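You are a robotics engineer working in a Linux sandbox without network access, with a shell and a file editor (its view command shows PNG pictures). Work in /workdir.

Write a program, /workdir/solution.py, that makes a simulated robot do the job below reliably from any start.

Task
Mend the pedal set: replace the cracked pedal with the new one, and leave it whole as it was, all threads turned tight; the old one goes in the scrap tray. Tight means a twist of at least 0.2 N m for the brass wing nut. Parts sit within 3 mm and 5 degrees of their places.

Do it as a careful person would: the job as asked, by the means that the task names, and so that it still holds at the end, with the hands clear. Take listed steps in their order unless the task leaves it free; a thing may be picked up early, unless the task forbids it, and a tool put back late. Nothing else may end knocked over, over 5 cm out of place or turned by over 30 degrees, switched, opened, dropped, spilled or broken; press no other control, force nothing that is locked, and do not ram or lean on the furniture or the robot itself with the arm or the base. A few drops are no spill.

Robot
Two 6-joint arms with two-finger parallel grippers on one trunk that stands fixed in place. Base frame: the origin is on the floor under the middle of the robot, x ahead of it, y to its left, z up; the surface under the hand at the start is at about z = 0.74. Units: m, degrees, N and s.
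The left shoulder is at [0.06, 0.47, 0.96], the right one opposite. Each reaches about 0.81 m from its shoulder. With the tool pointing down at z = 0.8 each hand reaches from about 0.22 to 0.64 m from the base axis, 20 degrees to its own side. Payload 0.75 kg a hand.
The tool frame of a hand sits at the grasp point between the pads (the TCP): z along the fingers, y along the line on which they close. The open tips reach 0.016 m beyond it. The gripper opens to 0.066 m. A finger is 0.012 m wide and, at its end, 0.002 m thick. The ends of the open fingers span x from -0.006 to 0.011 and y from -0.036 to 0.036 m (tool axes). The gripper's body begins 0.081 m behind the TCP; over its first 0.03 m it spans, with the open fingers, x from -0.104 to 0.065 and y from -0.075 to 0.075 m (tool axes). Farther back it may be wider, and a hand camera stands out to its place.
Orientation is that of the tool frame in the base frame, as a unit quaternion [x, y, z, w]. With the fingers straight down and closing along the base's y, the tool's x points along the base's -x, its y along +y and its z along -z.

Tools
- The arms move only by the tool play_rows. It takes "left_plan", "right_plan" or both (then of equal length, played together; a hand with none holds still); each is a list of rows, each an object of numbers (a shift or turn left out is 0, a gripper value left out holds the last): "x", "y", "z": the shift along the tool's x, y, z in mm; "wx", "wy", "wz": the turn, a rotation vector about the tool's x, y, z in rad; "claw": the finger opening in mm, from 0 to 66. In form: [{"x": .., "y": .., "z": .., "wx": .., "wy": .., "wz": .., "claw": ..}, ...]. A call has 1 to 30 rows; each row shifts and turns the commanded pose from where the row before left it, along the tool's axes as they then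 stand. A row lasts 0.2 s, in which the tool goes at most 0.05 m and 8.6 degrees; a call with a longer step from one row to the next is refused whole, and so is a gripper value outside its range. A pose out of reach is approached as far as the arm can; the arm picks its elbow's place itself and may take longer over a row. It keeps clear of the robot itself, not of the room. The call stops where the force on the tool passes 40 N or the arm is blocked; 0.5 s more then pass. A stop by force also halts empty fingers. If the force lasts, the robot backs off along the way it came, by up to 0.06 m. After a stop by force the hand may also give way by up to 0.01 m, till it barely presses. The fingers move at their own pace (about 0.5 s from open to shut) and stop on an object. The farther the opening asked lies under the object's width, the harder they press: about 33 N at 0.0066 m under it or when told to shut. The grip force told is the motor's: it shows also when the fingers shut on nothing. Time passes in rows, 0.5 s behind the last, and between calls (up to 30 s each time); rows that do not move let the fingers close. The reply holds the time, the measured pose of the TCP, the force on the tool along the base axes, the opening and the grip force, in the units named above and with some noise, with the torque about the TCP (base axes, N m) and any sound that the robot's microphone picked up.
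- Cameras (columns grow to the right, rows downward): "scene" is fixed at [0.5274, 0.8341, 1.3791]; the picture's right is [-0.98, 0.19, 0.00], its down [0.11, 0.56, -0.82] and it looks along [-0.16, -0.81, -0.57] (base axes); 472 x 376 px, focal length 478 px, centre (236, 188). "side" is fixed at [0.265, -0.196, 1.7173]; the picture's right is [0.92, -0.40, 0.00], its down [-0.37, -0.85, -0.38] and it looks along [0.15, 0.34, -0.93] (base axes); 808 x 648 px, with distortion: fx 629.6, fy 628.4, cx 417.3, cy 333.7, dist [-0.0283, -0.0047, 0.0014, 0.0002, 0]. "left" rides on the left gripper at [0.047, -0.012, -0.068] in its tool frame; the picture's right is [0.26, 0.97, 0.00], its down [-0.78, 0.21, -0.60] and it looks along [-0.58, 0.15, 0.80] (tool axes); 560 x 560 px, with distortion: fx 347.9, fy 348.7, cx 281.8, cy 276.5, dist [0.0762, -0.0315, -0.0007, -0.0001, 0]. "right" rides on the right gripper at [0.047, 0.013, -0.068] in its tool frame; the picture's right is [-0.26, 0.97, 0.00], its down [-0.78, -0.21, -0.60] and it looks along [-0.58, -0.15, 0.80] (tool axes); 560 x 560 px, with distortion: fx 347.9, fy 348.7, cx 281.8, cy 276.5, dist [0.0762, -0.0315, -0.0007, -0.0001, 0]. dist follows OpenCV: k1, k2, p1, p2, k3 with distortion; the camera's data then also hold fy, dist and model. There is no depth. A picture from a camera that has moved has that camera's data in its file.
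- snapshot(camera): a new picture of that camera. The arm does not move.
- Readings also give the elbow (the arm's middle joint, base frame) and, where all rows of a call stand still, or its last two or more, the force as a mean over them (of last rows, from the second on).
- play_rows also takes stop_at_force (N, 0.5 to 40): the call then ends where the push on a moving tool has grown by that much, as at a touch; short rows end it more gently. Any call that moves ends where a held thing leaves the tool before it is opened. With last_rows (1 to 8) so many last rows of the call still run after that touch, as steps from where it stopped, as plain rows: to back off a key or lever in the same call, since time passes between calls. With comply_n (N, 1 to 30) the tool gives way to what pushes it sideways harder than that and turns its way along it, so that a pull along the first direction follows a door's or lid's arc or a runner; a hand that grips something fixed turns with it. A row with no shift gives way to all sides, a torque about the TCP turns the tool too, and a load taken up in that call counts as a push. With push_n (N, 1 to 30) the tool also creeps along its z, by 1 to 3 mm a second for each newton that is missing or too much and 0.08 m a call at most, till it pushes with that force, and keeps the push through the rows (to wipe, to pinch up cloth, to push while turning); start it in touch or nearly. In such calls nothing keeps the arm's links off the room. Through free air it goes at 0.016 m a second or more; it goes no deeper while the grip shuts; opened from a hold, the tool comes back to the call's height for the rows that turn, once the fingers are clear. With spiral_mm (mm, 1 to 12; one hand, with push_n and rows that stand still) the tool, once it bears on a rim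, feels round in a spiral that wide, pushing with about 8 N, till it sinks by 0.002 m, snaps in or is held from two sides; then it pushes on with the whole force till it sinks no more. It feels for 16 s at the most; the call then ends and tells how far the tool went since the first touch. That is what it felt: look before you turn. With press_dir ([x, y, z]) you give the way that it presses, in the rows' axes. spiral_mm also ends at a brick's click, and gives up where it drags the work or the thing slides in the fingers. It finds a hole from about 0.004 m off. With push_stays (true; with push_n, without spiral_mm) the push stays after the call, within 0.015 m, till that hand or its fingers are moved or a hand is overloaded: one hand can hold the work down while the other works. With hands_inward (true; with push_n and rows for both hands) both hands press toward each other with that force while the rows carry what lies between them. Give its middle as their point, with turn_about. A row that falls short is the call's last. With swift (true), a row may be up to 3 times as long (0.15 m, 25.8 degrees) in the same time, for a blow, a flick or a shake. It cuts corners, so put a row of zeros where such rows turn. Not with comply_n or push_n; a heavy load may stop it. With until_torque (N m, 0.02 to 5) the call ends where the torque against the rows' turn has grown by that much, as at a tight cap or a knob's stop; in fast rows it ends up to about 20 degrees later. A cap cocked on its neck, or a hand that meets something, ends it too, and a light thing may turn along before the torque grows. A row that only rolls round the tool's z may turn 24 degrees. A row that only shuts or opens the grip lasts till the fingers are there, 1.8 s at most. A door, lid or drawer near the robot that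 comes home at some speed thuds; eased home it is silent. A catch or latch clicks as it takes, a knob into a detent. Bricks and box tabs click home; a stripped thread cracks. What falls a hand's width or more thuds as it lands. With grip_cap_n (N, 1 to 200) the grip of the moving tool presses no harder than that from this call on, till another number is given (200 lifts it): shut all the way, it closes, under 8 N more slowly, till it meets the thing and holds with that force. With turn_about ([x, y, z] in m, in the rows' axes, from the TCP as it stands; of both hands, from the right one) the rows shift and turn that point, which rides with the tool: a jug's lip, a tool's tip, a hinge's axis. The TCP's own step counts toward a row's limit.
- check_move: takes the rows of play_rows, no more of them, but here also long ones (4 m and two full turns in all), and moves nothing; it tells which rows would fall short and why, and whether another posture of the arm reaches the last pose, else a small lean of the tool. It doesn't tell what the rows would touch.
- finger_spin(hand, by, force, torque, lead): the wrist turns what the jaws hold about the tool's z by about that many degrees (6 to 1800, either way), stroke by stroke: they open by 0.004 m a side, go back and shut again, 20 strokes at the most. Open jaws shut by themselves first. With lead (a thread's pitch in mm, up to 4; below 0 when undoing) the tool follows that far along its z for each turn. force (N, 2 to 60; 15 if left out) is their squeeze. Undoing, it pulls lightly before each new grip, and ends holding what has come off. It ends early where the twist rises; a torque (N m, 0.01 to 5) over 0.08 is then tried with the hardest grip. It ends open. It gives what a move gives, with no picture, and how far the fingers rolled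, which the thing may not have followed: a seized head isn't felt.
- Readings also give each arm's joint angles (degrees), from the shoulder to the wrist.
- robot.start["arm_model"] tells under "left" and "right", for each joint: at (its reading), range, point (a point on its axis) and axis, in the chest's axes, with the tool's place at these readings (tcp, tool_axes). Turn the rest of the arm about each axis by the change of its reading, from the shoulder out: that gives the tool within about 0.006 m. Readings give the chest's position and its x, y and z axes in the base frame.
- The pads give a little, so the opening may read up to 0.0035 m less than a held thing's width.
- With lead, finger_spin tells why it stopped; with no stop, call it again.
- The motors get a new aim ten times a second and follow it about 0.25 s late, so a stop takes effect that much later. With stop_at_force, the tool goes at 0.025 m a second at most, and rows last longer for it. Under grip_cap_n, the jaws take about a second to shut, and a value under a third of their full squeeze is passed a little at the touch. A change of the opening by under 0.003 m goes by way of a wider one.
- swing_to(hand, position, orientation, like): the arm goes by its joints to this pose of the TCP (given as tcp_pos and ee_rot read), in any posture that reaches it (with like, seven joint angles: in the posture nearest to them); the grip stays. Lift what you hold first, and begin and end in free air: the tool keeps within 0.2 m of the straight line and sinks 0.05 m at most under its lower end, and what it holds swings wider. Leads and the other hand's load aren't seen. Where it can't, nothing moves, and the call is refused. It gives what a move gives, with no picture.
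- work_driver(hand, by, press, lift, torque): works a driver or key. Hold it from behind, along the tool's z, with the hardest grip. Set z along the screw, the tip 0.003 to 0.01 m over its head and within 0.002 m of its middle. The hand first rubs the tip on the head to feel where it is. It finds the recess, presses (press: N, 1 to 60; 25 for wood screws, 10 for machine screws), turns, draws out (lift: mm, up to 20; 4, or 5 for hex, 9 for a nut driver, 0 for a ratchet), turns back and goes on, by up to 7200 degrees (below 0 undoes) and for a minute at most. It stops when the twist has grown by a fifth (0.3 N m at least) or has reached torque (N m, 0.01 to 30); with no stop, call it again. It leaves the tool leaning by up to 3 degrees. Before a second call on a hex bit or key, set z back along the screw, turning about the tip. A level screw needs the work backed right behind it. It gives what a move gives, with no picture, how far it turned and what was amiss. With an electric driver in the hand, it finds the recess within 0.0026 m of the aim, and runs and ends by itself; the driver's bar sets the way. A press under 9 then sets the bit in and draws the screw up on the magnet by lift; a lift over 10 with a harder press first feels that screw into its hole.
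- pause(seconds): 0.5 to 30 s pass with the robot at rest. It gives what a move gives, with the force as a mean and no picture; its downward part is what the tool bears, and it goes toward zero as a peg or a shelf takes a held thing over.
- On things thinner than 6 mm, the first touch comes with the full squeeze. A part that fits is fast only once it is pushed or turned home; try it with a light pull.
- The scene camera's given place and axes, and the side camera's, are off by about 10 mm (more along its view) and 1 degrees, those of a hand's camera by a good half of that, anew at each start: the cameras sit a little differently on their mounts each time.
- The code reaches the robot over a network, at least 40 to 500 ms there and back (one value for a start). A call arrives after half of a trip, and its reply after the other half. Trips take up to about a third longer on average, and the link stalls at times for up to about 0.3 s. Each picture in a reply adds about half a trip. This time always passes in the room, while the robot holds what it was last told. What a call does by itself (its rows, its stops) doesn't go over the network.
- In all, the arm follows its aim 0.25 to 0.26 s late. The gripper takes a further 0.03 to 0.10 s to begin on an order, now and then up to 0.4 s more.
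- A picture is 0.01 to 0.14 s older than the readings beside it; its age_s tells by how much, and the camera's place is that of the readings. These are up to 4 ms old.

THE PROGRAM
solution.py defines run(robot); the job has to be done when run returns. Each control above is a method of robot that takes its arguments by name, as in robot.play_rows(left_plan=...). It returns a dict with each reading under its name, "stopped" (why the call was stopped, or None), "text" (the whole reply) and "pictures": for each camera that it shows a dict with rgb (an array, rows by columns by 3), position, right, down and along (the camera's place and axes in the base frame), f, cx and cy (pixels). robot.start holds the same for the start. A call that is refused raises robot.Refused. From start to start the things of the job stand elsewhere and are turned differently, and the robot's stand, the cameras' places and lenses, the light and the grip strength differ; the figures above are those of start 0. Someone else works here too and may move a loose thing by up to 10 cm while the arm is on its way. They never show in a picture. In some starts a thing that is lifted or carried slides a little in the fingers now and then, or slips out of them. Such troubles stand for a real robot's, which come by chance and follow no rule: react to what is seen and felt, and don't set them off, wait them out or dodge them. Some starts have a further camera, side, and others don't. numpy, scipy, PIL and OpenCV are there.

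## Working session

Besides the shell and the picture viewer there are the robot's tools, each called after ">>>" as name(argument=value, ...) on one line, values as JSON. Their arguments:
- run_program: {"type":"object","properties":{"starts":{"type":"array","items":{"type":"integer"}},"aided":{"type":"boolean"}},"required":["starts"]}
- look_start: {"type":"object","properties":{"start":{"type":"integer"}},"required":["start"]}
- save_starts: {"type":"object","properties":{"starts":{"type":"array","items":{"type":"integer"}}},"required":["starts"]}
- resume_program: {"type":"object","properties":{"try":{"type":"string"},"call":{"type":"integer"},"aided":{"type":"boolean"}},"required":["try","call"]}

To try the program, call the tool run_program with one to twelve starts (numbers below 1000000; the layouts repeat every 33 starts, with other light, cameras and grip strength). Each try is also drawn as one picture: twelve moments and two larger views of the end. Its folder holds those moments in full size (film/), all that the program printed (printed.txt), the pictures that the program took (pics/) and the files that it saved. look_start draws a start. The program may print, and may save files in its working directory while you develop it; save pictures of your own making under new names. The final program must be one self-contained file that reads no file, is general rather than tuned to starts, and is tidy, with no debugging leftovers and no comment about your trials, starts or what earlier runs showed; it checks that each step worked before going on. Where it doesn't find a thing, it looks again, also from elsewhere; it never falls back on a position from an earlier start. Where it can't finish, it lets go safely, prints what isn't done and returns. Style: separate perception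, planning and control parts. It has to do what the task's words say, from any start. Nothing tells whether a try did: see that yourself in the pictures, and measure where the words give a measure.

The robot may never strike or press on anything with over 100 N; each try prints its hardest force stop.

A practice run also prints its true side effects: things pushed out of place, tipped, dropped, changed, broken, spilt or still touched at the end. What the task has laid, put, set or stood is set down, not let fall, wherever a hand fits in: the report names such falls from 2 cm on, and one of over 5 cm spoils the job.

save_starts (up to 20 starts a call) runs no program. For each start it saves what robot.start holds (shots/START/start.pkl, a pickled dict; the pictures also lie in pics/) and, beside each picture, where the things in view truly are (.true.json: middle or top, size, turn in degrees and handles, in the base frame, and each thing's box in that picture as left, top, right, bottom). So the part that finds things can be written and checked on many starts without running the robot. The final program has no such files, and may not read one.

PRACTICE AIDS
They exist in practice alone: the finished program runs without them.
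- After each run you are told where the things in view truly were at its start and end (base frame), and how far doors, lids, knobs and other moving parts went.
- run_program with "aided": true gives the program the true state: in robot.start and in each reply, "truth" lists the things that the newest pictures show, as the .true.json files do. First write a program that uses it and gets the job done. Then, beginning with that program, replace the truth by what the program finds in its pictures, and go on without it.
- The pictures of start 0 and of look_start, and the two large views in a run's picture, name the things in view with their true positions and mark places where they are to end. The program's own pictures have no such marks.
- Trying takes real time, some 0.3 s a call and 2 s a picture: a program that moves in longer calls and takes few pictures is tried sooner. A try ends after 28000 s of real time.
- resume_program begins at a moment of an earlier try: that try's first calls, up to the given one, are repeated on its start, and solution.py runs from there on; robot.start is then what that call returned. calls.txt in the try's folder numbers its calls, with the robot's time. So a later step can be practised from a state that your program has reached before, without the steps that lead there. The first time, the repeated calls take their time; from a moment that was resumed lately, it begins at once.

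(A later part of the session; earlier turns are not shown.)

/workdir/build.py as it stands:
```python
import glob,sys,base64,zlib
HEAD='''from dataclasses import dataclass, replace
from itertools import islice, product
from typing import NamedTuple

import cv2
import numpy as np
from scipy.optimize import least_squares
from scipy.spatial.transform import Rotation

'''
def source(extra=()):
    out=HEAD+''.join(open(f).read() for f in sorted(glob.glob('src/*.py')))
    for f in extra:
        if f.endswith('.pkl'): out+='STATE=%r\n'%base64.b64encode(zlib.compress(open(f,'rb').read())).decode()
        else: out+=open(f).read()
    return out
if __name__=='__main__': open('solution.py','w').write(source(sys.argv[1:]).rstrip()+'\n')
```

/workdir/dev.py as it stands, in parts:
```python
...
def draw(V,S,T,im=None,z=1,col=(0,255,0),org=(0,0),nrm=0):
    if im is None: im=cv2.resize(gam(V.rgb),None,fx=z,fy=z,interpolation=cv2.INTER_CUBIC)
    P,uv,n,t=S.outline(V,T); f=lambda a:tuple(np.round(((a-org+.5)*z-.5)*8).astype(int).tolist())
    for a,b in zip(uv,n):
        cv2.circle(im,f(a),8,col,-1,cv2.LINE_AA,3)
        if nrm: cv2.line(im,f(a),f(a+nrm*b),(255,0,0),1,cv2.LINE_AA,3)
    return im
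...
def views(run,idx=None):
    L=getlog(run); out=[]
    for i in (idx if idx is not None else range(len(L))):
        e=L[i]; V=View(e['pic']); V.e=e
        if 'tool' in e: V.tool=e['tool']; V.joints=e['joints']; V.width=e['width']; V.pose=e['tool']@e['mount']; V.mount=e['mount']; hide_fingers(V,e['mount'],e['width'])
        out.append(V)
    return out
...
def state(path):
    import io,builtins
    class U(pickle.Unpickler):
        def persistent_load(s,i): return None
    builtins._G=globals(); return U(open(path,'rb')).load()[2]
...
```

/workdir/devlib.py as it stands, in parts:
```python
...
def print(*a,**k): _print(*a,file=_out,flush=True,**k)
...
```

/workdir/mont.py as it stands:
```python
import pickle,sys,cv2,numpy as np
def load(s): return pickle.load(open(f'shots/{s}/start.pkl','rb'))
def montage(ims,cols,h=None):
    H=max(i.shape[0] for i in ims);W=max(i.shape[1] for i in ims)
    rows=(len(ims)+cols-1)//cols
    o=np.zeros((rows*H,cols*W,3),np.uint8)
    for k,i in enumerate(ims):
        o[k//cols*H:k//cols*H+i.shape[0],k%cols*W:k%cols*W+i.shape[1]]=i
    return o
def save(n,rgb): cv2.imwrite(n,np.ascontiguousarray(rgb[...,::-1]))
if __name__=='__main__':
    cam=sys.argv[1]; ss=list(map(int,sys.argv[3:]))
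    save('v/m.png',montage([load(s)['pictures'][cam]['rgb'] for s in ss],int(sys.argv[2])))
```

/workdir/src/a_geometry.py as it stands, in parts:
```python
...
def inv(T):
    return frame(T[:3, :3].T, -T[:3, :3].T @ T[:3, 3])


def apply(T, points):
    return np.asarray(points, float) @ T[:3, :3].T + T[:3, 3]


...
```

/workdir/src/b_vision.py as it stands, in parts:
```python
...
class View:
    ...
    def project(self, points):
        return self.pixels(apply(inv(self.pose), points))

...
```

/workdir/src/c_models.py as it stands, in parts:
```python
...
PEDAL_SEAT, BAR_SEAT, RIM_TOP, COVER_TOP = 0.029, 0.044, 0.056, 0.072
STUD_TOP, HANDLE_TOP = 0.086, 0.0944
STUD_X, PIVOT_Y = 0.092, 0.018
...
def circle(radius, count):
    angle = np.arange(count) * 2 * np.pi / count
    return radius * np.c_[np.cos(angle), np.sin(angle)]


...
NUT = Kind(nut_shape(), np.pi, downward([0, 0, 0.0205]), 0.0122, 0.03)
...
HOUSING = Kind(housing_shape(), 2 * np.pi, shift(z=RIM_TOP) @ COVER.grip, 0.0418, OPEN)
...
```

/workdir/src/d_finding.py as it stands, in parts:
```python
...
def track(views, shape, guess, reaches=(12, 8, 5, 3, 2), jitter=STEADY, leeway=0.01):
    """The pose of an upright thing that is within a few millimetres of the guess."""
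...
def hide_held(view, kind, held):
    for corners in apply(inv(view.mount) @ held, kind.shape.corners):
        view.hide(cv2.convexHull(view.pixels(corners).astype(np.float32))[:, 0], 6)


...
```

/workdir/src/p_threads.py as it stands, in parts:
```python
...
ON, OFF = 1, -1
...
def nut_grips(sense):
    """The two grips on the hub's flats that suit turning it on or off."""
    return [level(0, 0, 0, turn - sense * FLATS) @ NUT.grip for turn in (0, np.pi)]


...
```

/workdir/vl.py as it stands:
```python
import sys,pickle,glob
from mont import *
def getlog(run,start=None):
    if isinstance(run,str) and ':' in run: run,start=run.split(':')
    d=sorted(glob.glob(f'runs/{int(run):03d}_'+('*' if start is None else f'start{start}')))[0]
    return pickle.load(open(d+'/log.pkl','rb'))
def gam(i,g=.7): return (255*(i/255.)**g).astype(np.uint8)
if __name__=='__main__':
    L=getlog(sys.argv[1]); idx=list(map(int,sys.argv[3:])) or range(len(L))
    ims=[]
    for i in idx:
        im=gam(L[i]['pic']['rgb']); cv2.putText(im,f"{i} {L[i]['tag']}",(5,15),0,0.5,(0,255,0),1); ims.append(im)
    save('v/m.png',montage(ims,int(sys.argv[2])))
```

```bash
cd /workdir && awk '/^== choose/{p=1} p' runs/029_start24/trace.txt | cut -c1-170 | head -36; echo ------; awk '/^== fasten_rightnut/{p=1} p' runs/029_start10/trace.txt | cut -c1-170 | head -40; python3 - <<'E'
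from vl import *
for r,n in(('29:24',140),('29:10',760)):
    L=getlog(r); print([(i,e['n']) for i,e in enumerate(L) if e['n']>n])
E
```

```text
== choose_spots call 127 t 216 cpu 22
 seek housing True (array([356.4 ,  26.57]), '-89.8', '0.75')
 spot cover [0.4  0.24] 0.0
 spot bar [0.38 0.36] 0.0
 spot left nut [0.34 0.41] -90.0
 spot right nut [ 0.28 -0.19] -90.0
CHECKPOINT 3 call 136
== take_off_leftnut call 136 t 235 cpu 23
  track share 0.82 n 65 [ 2.87 -0.09 -1.65] [0.4  0.41 1.59]
  reach left nut [ 0.03 -0.39 -0.71  0.54  1.04 -4.23]
  width 0.0121
   stroke 0.0121 [-2.73 -0.21  0.34  2.73  0.21 -0.04]
  width 0.0363
  [160] stopped in row 3 (left hand): the force on the tool passed its limit at 40 N (the readings are from after the stop); the commanded pose is now the measured one
again: the fingers did not get the left nut
  [162] stopped in row 2 (left hand): the force on the tool passed its limit at 40 N (the readings are from after the stop); the commanded pose is now the measured one
  track share 0.64 n 47 [-12.07  -5.78  58.  ] [0.38 0.47 1.66]
  reach left nut [ -1.08   3.04  -5.04  -3.62 -14.42  -3.18]
  [170] stopped in row 3 (left hand): the force on the tool passed its limit at 40 N (the readings are from after the stop); the commanded pose is now the measured one
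again: the fingers do not get round the left nut
  [172] stopped in row 2 (left hand): the force on the tool passed its limit at 40 N (the readings are from after the stop); the commanded pose is now the measured one
  track share 0.45 n 34 [-8.13 -2.74 54.92] [0.39 0.49 2.  ]
  [174] stopped in row 9 (left hand): the held thing left the tool; the commanded pose is now the measured one
 seek housing True (array([337.38,  24.07]), '-89.9', '0.52')
again: the left nut was not where it had been
  track share 0.80 n 64 [ 5.55  0.16 -1.13] [0.4  0.42 1.62]
  reach left nut [ -3.3   -0.43 -14.3   -1.6  -16.88   0.38]
again: the fingers do not get round the left nut
  track share 0.81 n 65 [-3.49 -0.12  0.22] [0.41 0.41 1.64]
  reach left nut [ -0.17   0.83 -14.48  -5.82  -4.9    1.66]
again: the fingers do not get round the left nut
  track share 0.82 n 66 [ 2.23  0.11 -0.81] [0.4  0.42 1.6 ]
  reach left nut [ -0.21   1.11 -14.66  -7.23  -3.69   1.18]
again: the fingers do not get round the left nut
Traceback (most recent call last):
  File "solution.py", line 2240, in run
------
== fasten_rightnut call 648 t 1117 cpu 41
 seek housing True (array([373.25,  28.17]), '-89.7', '0.67')
 seek right nut True (array([ 436.37, -193.16]), '91.2', '1.00')
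  recheck right nut [-0.36  0.68 -0.35]
  reach right nut [ 0.56 -0.18  0.25 -1.19  0.1  -1.14]
  width 0.0119
  held firm 0.82 36 [-1.    0.04  0.48  0.69 -6.08 -7.06] slid 0.82 37 [-1.11  0.04  0.51  0.57 -9.78 -7.28] 
  held firm 0.91 40 [ 0.21  0.05 -0.73 -0.23 -4.17 -1.54] slid 0.91 40 [  0.25   0.05  -0.64  -0.23 -10.31  -4.35] 
  aim track share 0.76 n 65 [-2.33 -0.73 -1.62] [0.36 0.39 1.44]
   above [-0.48  0.42  4.01  0.74  2.95 -2.98]
     at [-0.27 -1.58 -0.99 -7.31  3.19 -2.46] [-1.3 -3.   7. ]
     at [ 0.18 -1.13 -0.92 -1.42  0.87  1.15] [-1.8 -3.9  6.4]
   above [-0.66 -2.35  3.79 -9.38  1.23 -0.82]
     at [-0.38 -0.74 -1.06 -5.37  3.16 -5.01] [ 5.   6.6 10.1]
     at [-0.05 -0.16 -1.02 -1.39  0.61  5.65] [-4.6 -7.5  4.6]
   above [ 0.32 -1.31  2.26 -3.17  5.14 -0.99]
     at [ 1.42 -1.52 -1.32 -1.33  0.61  9.97] [2.8 5.7 8. ]
     at [ 1.24  0.22 -1.04 -3.58 -1.11 -3.08] [-5.7 -7.9  3.6]
   above [ 0.7  -0.45  3.31  0.41 -3.09 -0.92]
     at [-1.77 -2.01 -1.21 -9.21  5.29 -2.41] [ 1.7  3.2 10.6]
     at [-1.22 -0.95 -1.16 -5.22  5.11 -0.59] [-6.2 -9.7  5.4]
   above [ 0.51  0.54  2.73  2.53 -1.13 -2.99]
     at [ 0.79 -0.52 -1.27 -5.53 -1.   -0.56] [-0.3  1.8  8.2]
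     at [ 0.11 -1.49 -1.07 -5.26  3.02  3.7 ] [-6.4 -8.9  5.3]
   above [-0.27 -0.09  3.08 -1.61 -3.38  1.11]
     at [-1.2  -2.05 -1.21 -9.45  0.91  1.5 ] [2.8 2.2 8.9]
     at [-0.83  0.72 -1.27  2.69  2.67 -2.63] [-6.9 -9.7  4.8]
   above [ 0.79 -1.07  3.26 -3.5  -0.87  0.99]
     at [ 0.32 -1.39 -1.19 -7.44  1.17  1.38] [0.6 1.4 7.9]
     at [ 0.4  -0.29 -1.27  2.74  2.86  3.53] [ -9.5 -11.3   5.5]
   above [-1.24  0.12  2.39 -1.19  4.72  0.98]
     at [-0.27 -0.42 -1.04 -3.42  0.72 -0.58] [4.  3.4 8.9]
     at [-0.38 -0.58 -1.    0.45 -1.23 -7.08] [ -7.8 -11.4   5.2]
  held firm 0.89 40 [-0.12  0.02  0.23 -0.25 -1.47 -1.25] slid 0.84 38 [-0.38  0.02  0.4  -0.02  7.19  7.03] 
  aim track share 0.70 n 59 [-2.76  0.32  0.65] [0.36 0.39 1.44]
   above [ 0.83  0.39  2.7   2.2  -2.44 -0.61]
     at [-0.14 -1.02 -1.47 -3.62  1.78 -0.27] [-1.9 -2.8  6.8]
     at [-0.19 -1.02 -1.37 -3.52  3.79  1.6 ] [ -7.8 -10.9   5.1]
   down 1.4 [-3.2 -3.4  5.5]
  held firm 0.84 38 [-0.07  0.02  0.06 -0.28  0.31  1.91] slid 0.89 40 [-0.13  0.02 -0.04 -0.23  8.    7.49] 
[(37, 163), (38, 173), (39, 176), (40, 179), (41, 189), (42, 196), (43, 201), (44, 202)]
[(83, 765), (84, 781), (85, 800), (86, 818), (87, 832), (88, 841), (89, 854), (90, 855)]
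```

```bash
cd /workdir && awk '/^== fasten_rightnut/{p=1} p' runs/029_start10/trace.txt | cut -c1-170 | sed -n '41,62p'; cat > vv.py <<'E'
# vv.py scale RUN:start idx... [RUN:start idx...]  -> v/m.png, with the fitted housing/held overlay omitted
from dev import *
import sys
ims=[]; z=float(sys.argv[1])
for a in sys.argv[2:]:
    if ':' in a: L=getlog(a); run=a
    else:
        e=L[int(a)]; im=cv2.resize(gam(e['pic']['rgb']),None,fx=z,fy=z,interpolation=cv2.INTER_AREA); cv2.putText(im,'%s %s n%d'%(run,a,e['n']),(4,14),0,.45,(0,255,0),1); ims.append(im)
save('v/m.png',montage(ims,max(1,int(1500/ims[0].shape[1]))))
E
python3 - <<'E'
from vl import *
for r,n,m in(('29:24',120,165),('29:10',640,770)):
    L=getlog(r); print([(i,e['n']) for i,e in enumerate(L) if m>e['n']>n])
E
python3 vv.py .66 29:24 35 36 37 40 29:10 78 80 81 82
```

```text
   home [-2.69  2.5   1.31]
  width 0.0119
   stroke 0.0119 [-7.8  -3.47 -2.25  7.8   3.47  6.39]
  width 0.0048
again: the fingers did not get the right nut
  track share 0.69 n 74 [-1.34  0.41  0.76] [0.37 0.41 1.51]
  reach right nut [ 0.33 -1.11 -0.95  5.05  3.6  -2.48]
  width 0.0089
again: the fingers did not get the right nut
  track share 0.71 n 77 [ 0.73 -0.09 -0.13] [0.37 0.4  1.48]
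  reach right nut [ 0.94 -2.76 -2.    9.53  4.1  -0.07]
  width 0.0087
again: the fingers did not get the right nut
  track share 0.69 n 77 [0.09 0.1  0.97] [0.37 0.4  1.45]
  reach right nut [-0.16 -0.88 -0.37  1.14 -1.47  2.66]
  width 0.0051
again: the fingers did not get the right nut
  track share 0.74 n 79 [-1.76  0.54  4.61] [0.37 0.4  1.47]
  reach right nut [ 0.19 -0.3   0.71 -0.72 -0.71  7.4 ]
  width 0.0046
again: the fingers did not get the right nut
  track share 0.70 n 78 [0.46 0.52 3.88] [0.37 0.4  1.45]
[(32, 127), (33, 132), (34, 134), (35, 136), (36, 139), (37, 163)]
[(77, 652), (78, 654), (79, 657), (80, 670), (81, 672), (82, 754), (83, 765)]
```

View /workdir/v/m.png

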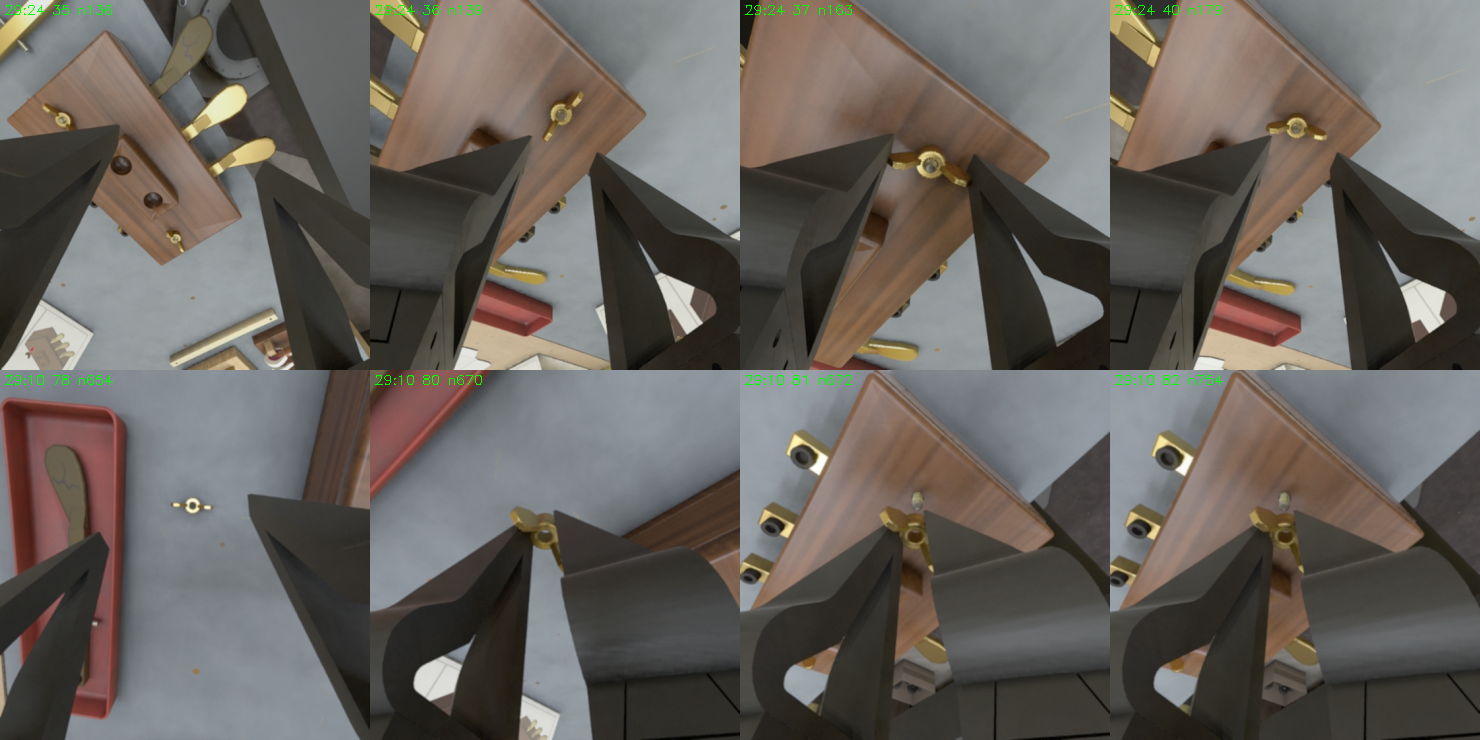

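```bash
cd /workdir && cat > t30.py <<'E'
from dev import *
ims=[]
for run,st,i0,i in (('29:24','runs/029_start24/state_3.pkl',35,36),('29:10','runs/029_start10/state_12.pkl',77,81)):
    J=state(st); V0,V=views(run,[i0,i]); H=J.scene.poses['housing']; S=HOUSING.shape
    H0,f=track([V0],S,H); print('seek',H0[:2,3],f.share,f.count); ims.append(draw(V0,S,inv(V0.pose)@H0,z=1.3))
    if run=='29:10': hide_held(V,NUT,inv(nut_grips(ON)[0]))
    H1,f=track([V],S,H0,(8,5,3,2)); print(f.x*1e3,f.share,f.count)
    im=draw(V,S,inv(V.pose)@H0,z=1.3); im=draw(V,S,inv(V.pose)@H1,im,z=1.3,col=(255,0,0))
    for T,c in((H0,(0,255,0)),(H1,(255,0,0))):
        for x in(-STUD_X,STUD_X):
            for z in(COVER_TOP,STUD_TOP):
                cv2.circle(im,tuple((V.project(apply(T,[x,PIVOT_Y,z]))*1.3).astype(int).tolist()),2,c,-1)
    ims.append(im)
save('v/m.png',montage(ims,2))
E
python3 t30.py
```

```text
seek [0.356 0.027] 0.9197530864197531 149
[ 2.866 -0.094 -1.653] 0.8227848101265823 65
seek [0.373 0.028] 0.9562043795620438 131
[-2.311 -0.746 -1.744] 0.7558139534883721 65
```

View /workdir/v/m.png

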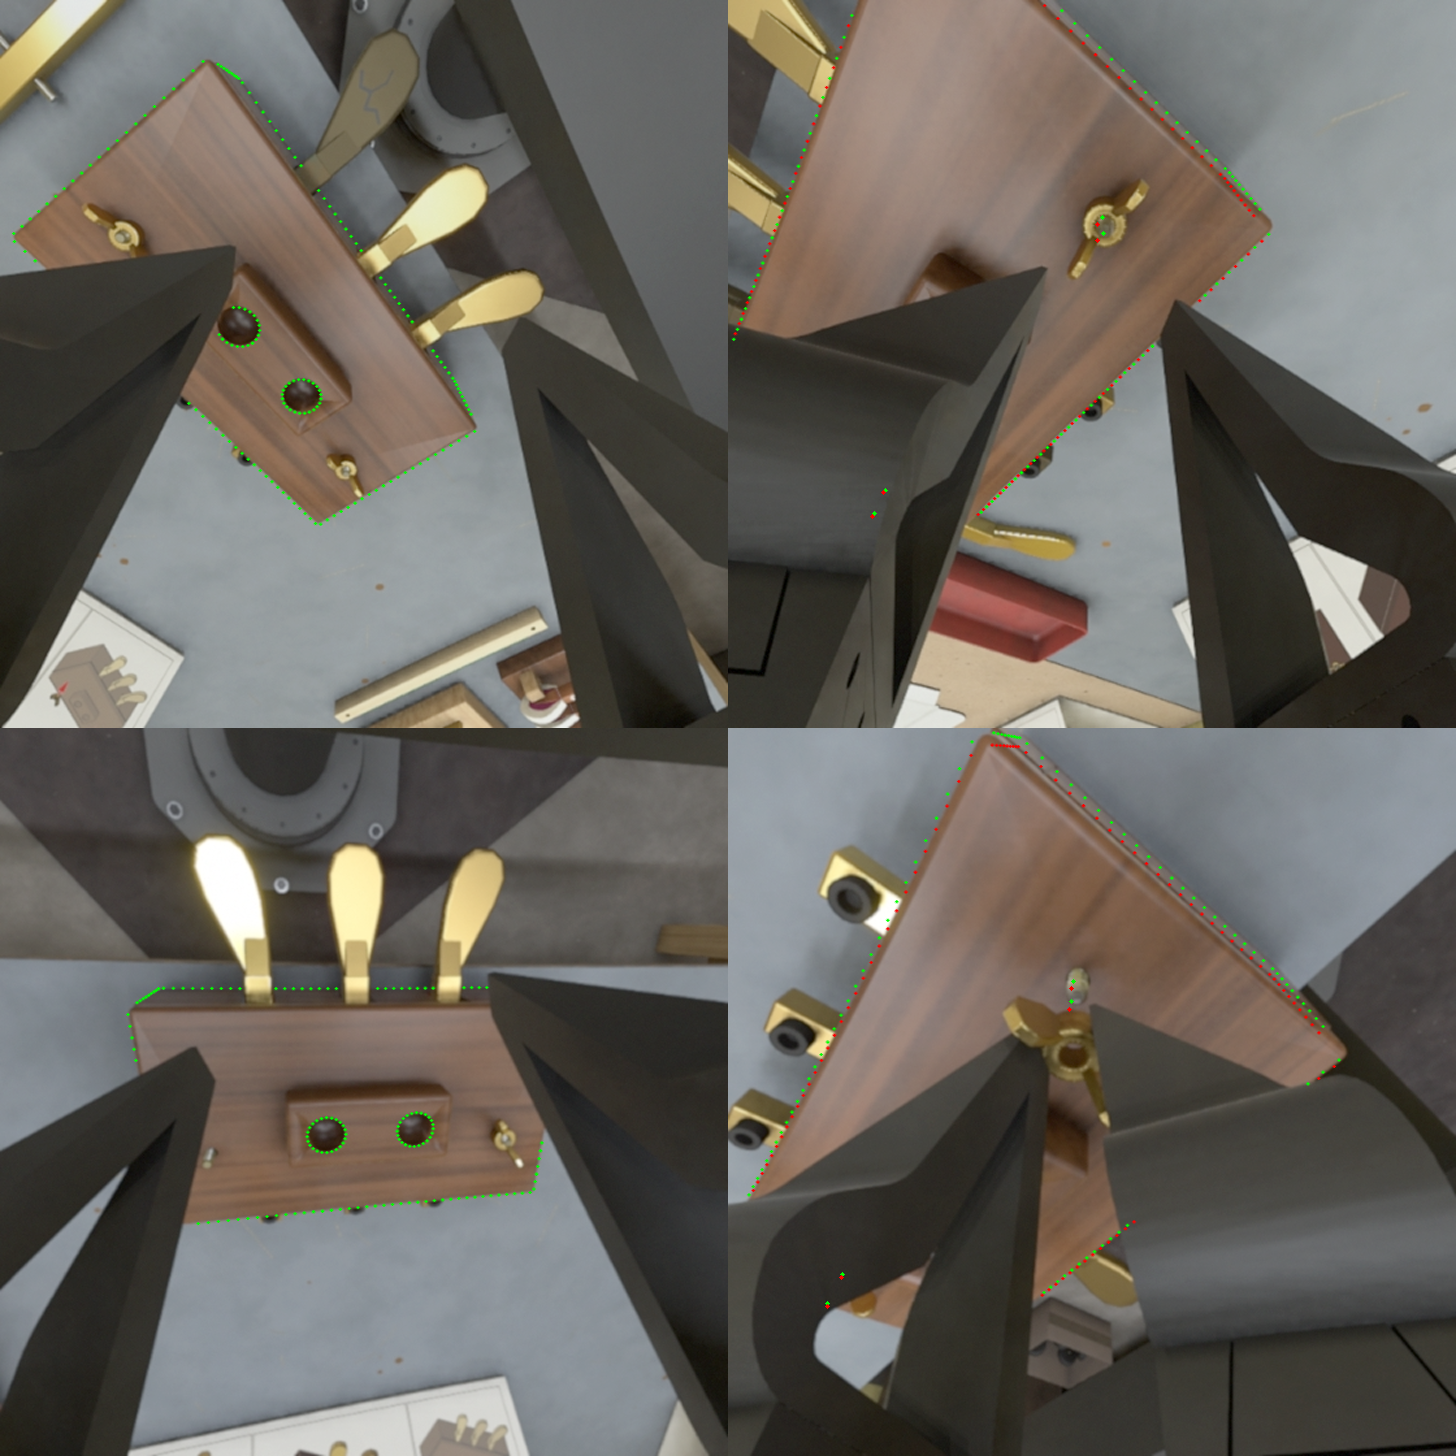

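```bash
cd /workdir
awk '/^== put_in_bar/{p=1} p' runs/029_start16/trace.txt | cut -c1-150 | head -62; python3 - <<'E'
from vl import *
L=getlog('29:16'); print([(i,e['n']) for i,e in enumerate(L) if 600>e['n']>500])
E
```

```text
== put_in_bar call 497 t 767 cpu 33
 seek housing True (array([357.94,  25.62]), '-91.4', '0.95')
 seek bar True (array([575.7 , 244.32]), '-89.9', '1.00')
  recheck bar [ 0.57 -1.12  4.04]
  reach bar [ 1.87 -0.56 -0.39  8.18  5.36 -0.87]
  width 0.0228
  held firm 1.00 88 [-0.41  0.03  1.85 -3.65 -3.51  2.98] slid 1.00 88 [-3.55  0.07  2.09 -1.75  0.36  2.7 ] 
  held firm 0.97 85 [-0.26  0.02 -0.23 -2.52 -1.86  1.03] slid 1.00 88 [-2.99  0.05 -0.03 -1.02  3.86  0.25] 
  aim track share 0.82 n 58 [ 0.1  -0.51  6.26] [0.36 0.37 1.61]
   above [-1.21  0.45  3.42 -0.26  2.05  1.75]
     at [ 0.22  1.14 -4.51 -1.49 -4.91  4.16] [ 2.1 -2.8  3.7]
     at [ 0.22  1.14 -4.51 -1.49 -4.91  4.16] [ 2.1 -2.8  3.7]
   down 32.9 [-0.8  1.5  3.7]
   down 29.7 [ 1.9 -2.   6.8]
   down 26.6 [ 0.3  2.3 12.4]
   down 20.5 [-2.4  4.6 18. ]
   down 16.8 [-5.5  8.3 24. ]
  held firm 0.46 41 [-0.    0.    1.01 -0.17 -0.63 -5.68] slid 0.93 86 [   0.78   -0.01   -3.51    0.3  -160.01   -2.75] SLID
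   home [ 1.38 -4.1   5.29  2.64 -1.45 36.45]
  held firm 0.59 53 [ 0.04 -0.01 -4.29 -2.6  -1.9  10.48] slid 0.94 84 [  2.39  -0.01  -0.23  -5.97 -80.96  12.39] SLID
  aim track share 0.45 n 32 [-1.06 -0.94 -7.67] [0.34 0.36 2.04]
   above [ 1.18 -2.62  0.07 -6.12  2.95 -7.26]
  [546] stopped in row 3 (left hand): the force on the tool passed its limit at 40 N (the readings are from after the stop); the commanded pose is now
     at [ 1.35  1.31 -4.02  7.36 -4.21 -0.87] [ 1.5 -0.2 -4.1]
     at [ 1.35  1.31 -4.02  7.36 -4.21 -0.87] [ 1.5 -0.2 -4.1]
   down 25.8 [ 4.9 -7.6 -1.6]
   down 22.5 [ 4.3 -7.8  6.5]
   down 21.6 [-4.   6.7 15.3]
   down 19.9 [-6.5  8.8 22.7]
  held firm 0.51 47 [ 0.04 -0.02 -3.51  3.51  3.14 -6.11] slid 0.83 74 [   1.17    0.01    1.54    1.56 -182.31   -2.87] SLID
   home [ 0.65 -1.99  2.1   1.49  1.09 35.67]
  held firm 0.38 33 [-0.11 -0.04 -2.85  7.65 -6.09 -9.91] slid 0.74 64 [  2.14   0.02   0.68   4.65 -78.94  -6.04] SLID
  aim track share 0.59 n 48 [-1.04 -1.34 -9.29] [0.34 0.36 1.49]
   above [-27.02 -17.06  -3.93   1.    20.65   6.59]
     at [-28.31 -12.17 -11.22   3.44   4.16  13.13] [  8.8 -14.1 -12.6]
     at [-28.31 -12.17 -11.22   3.44   4.16  13.13] [  8.8 -14.1 -12.6]
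   down 27.2 [  7.8 -12.6 -10.4]
   down 25.9 [-8.2 15.7 -5.1]
   down 23.1 [ 4.7 -5.2 -0.5]
   down 22.6 [ 1.  -0.2  8.6]
  held firm 0.57 43 [ 0.02 -0.01 -3.66  2.58 -0.41 -2.4 ] slid 0.90 64 [  -1.81   -0.     -0.63    0.11 -168.99    0.2 ] SLID
   home [-10.17  20.13   5.56  -7.78  22.97  37.91]
  [567] stopped in row 2 (left hand): the force on the tool passed its limit at 40 N (the readings are from after the stop); the commanded pose is now
  held firm 0.61 44 [ 0.02  0.01  1.35  3.69 -5.59 -2.79] slid 0.90 66 [ -3.26  -0.    -2.93   2.02 -62.48  -1.3 ] SLID
  [569] stopped in row 24 (left hand): the arm was blocked (hand on something outside); the commanded pose is now the measured one
  [571] left hand out of reach, approached as far as the arm can: row 2 (row 2: joint 2 at its end (1 is at the shoulder); short by 0.024 m and 2.0 de
  [573] left hand out of reach, approached as far as the arm can: row 2 (row 2: joint 2 at its end (1 is at the shoulder); short by 0.037 m and 3.0 de
  lay bar [  91.92  -94.07   38.31   -5.53  -64.07 -189.45] [ 2.2 -4.3  0.4]
again: the bar does not go in
 seek housing True (array([473.71, 157.37]), '-90.3', '0.53')
 seek housing True (array([474.09, 157.03]), '-90.3', '0.98')
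 seek bar True None
 seek bar False None
 seek bar False None
 seek bar False None
Traceback (most recent call last):
  File "solution.py", line 2240, in run
    J.attempt(step,*a); J.k+=1; checkpoint(R,J,str(J.k))
    ~~~~~~~~~^^^^^^^^^
  File "solution.py", line 1915, in attempt
    return step(*arguments)
  File "solution.py", line 2115, in put_in
[(64, 502), (65, 504), (66, 507), (67, 523), (68, 525), (69, 540), (70, 542), (71, 553), (72, 555), (73, 565), (74, 568), (75, 578), (76, 580), (77, 582), (78, 584), (79, 586), (80, 589), (81, 592), (82, 594), (83, 595), (84, 596)]
```

```bash
cd /workdir && wc -l src/*.py && cat build.py && cat e.py && cat devlib.py
```

```text
   143 src/a_geometry.py
   250 src/b_vision.py
   207 src/c_models.py
   262 src/d_finding.py
    80 src/e_hand_eye.py
    54 src/g_scene.py
   216 src/h_planning.py
   214 src/m_arm.py
   252 src/n_skills.py
    91 src/o_fitting.py
   105 src/p_threads.py
   288 src/r_job.py
  2162 total
import glob,sys,base64,zlib
HEAD='''from dataclasses import dataclass, replace
from itertools import islice, product
from typing import NamedTuple

import cv2
import numpy as np
from scipy.optimize import least_squares
from scipy.spatial.transform import Rotation

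'''
def source(extra=()):
    out=HEAD+''.join(open(f).read() for f in sorted(glob.glob('src/*.py')))
    for f in extra:
        if f.endswith('.pkl'): out+='STATE=%r\n'%base64.b64encode(zlib.compress(open(f,'rb').read())).decode()
        else: out+=open(f).read()
    return out
if __name__=='__main__': open('solution.py','w').write(source(sys.argv[1:]).rstrip()+'\n')
def run(robot):
    import time
    R=Spy(robot)
    try:
        J=restore(R) if 'STATE' in globals() else Job(R); J.k=getattr(J,'k',0)
        for words,step,*a in J.steps()[J.k:]:
            R.tag=step.__name__+''.join('_'+x.replace(' ','') for x in a)
            print('==',R.tag,'call',R.n,'t %.0f'%R.last['t'],'cpu %.0f'%time.process_time())
            J.attempt(step,*a); J.k+=1; checkpoint(R,J,str(J.k))
        J.clear_hands()
        _print('done',R.n,'t %.0f'%R.last['t'])
    except Exception as e:
        import traceback; print(traceback.format_exc()[-900:]); _print('FAILED',R.tag,R.n,repr(e)[:150])
        for A in J.hands.arms.values(): A.load=None; A.look()
    finally: R.dump()
# ---- dev only ----
import pickle,base64,zlib
np.set_printoptions(precision=2,suppress=True,linewidth=200)
class Spy:
    """counts calls, logs pictures"""
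    def __init__(s,robot,n=0): s.robot=robot; s.start=robot.start; s.n=n; s.log=[]; s.last=robot.start; s.Refused=robot.Refused; s.truth={}; s.tag=''; s.note(robot.start)
    def note(s,r):
        new={}
        for t in r.get('truth') or []: new.setdefault(t['name'],[]).append(t)
        s.truth.update(new)
    def __getattr__(s,name):
        if name.startswith('__'): raise AttributeError(name)
        def f(**k):
            s.n+=1; r=getattr(s.robot,name)(**k); s.note(r)
            if name=='snapshot': s.log.append(dict(tag=s.tag,cam=k['camera'],pic=r['pictures'][k['camera']],n=s.n,truth=r.get('truth'),r={a:b for a,b in s.last.items() if a not in('pictures','text','truth')}))
            elif 'left_tcp_pos' in r:
                s.last=r; x=s.extra()
                if x: print('  [%d]'%s.n,*x)
            return r
        return f
    def extra(s): return [l for l in s.last['text'].split('\n') if l.strip() and not l.startswith(('left_','right_','chest','t:','left joints','right joints','stops so far'))]
    def dump(s): pickle.dump(s.log,open('log.pkl','wb'))
    def T(s,name,k=0):
        t=s.truth[name][k]; return level(*t['centre'][:2],BENCH,rad(t['yaw']))
    def tell(s,*names):
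        for n in names:
            for t in s.truth.get(n,[]): print('    truth',n,t.get('centre'),t.get('size'),t.get('yaw'),t.get('tilt'),t.get('foot_top_z'))
_look=Arm.look
def _logged(self):
    v=_look(self); self.robot.log[-1].update(joints=v.joints,width=v.width,offsets=self.offsets.copy(),mount=self.mount.copy(),tool=v.tool); return v
Arm.look=_logged
class _P(pickle.Pickler):
    def persistent_id(s,o): return 'robot' if isinstance(o,Spy) else None
    def reducer_override(s,o):
        if isinstance(o,type) and globals().get(o.__name__) is o and o.__module__==Spy.__module__: return (eval,('__import__("builtins")._G["%s"]'%o.__name__,))
        return NotImplemented
class _U(pickle.Unpickler):
    def persistent_load(s,i): return s.spy
import builtins,io; builtins._G=globals()
def checkpoint(spy,state,name):
    with open(f'state_{name}.pkl','wb') as f: _P(f).dump((spy.n,spy.truth,state))
    print('CHECKPOINT',name,'call',spy.n)
def restore(spy):
    u=_U(io.BytesIO(zlib.decompress(base64.b64decode(STATE)))); u.spy=spy; spy.n,t,state=u.load(); t.update(spy.truth); spy.truth=t; return state
def show(A,tag='',H=np.eye(4)):
    T=inv(H)@A.pose; print(tag,'p',T[:3,3]*1e3,'z',np.degrees(T[:2,2]),'yaw %.1f'%np.degrees(np.arctan2(-T[1,0],-T[0,0])),'F',A.force,'T',A.torque,'w',A.width)
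DEBUG=2
_out=open('trace.txt','w'); _print=print
def print(*a,**k): _print(*a,file=_out,flush=True,**k)
def stages(robot,names,first=None):
    R=Spy(robot); import time
    try:
        J=restore(R) if 'STATE' in globals() else Job(R)
        for name,f in names:
            print('==',name,'call',R.n,'t %.0f'%R.last['t'],'cpu %.0f'%time.process_time()); R.tag=name; f(J)
            if name[0]!='_': checkpoint(R,J,name)
        _print('done',R.n,'t %.0f'%R.last['t'])
    except Exception as e:
        import traceback; print(traceback.format_exc()[-900:]); _print('FAILED',R.tag,R.n,repr(e)[:150])
    finally: R.dump()
```

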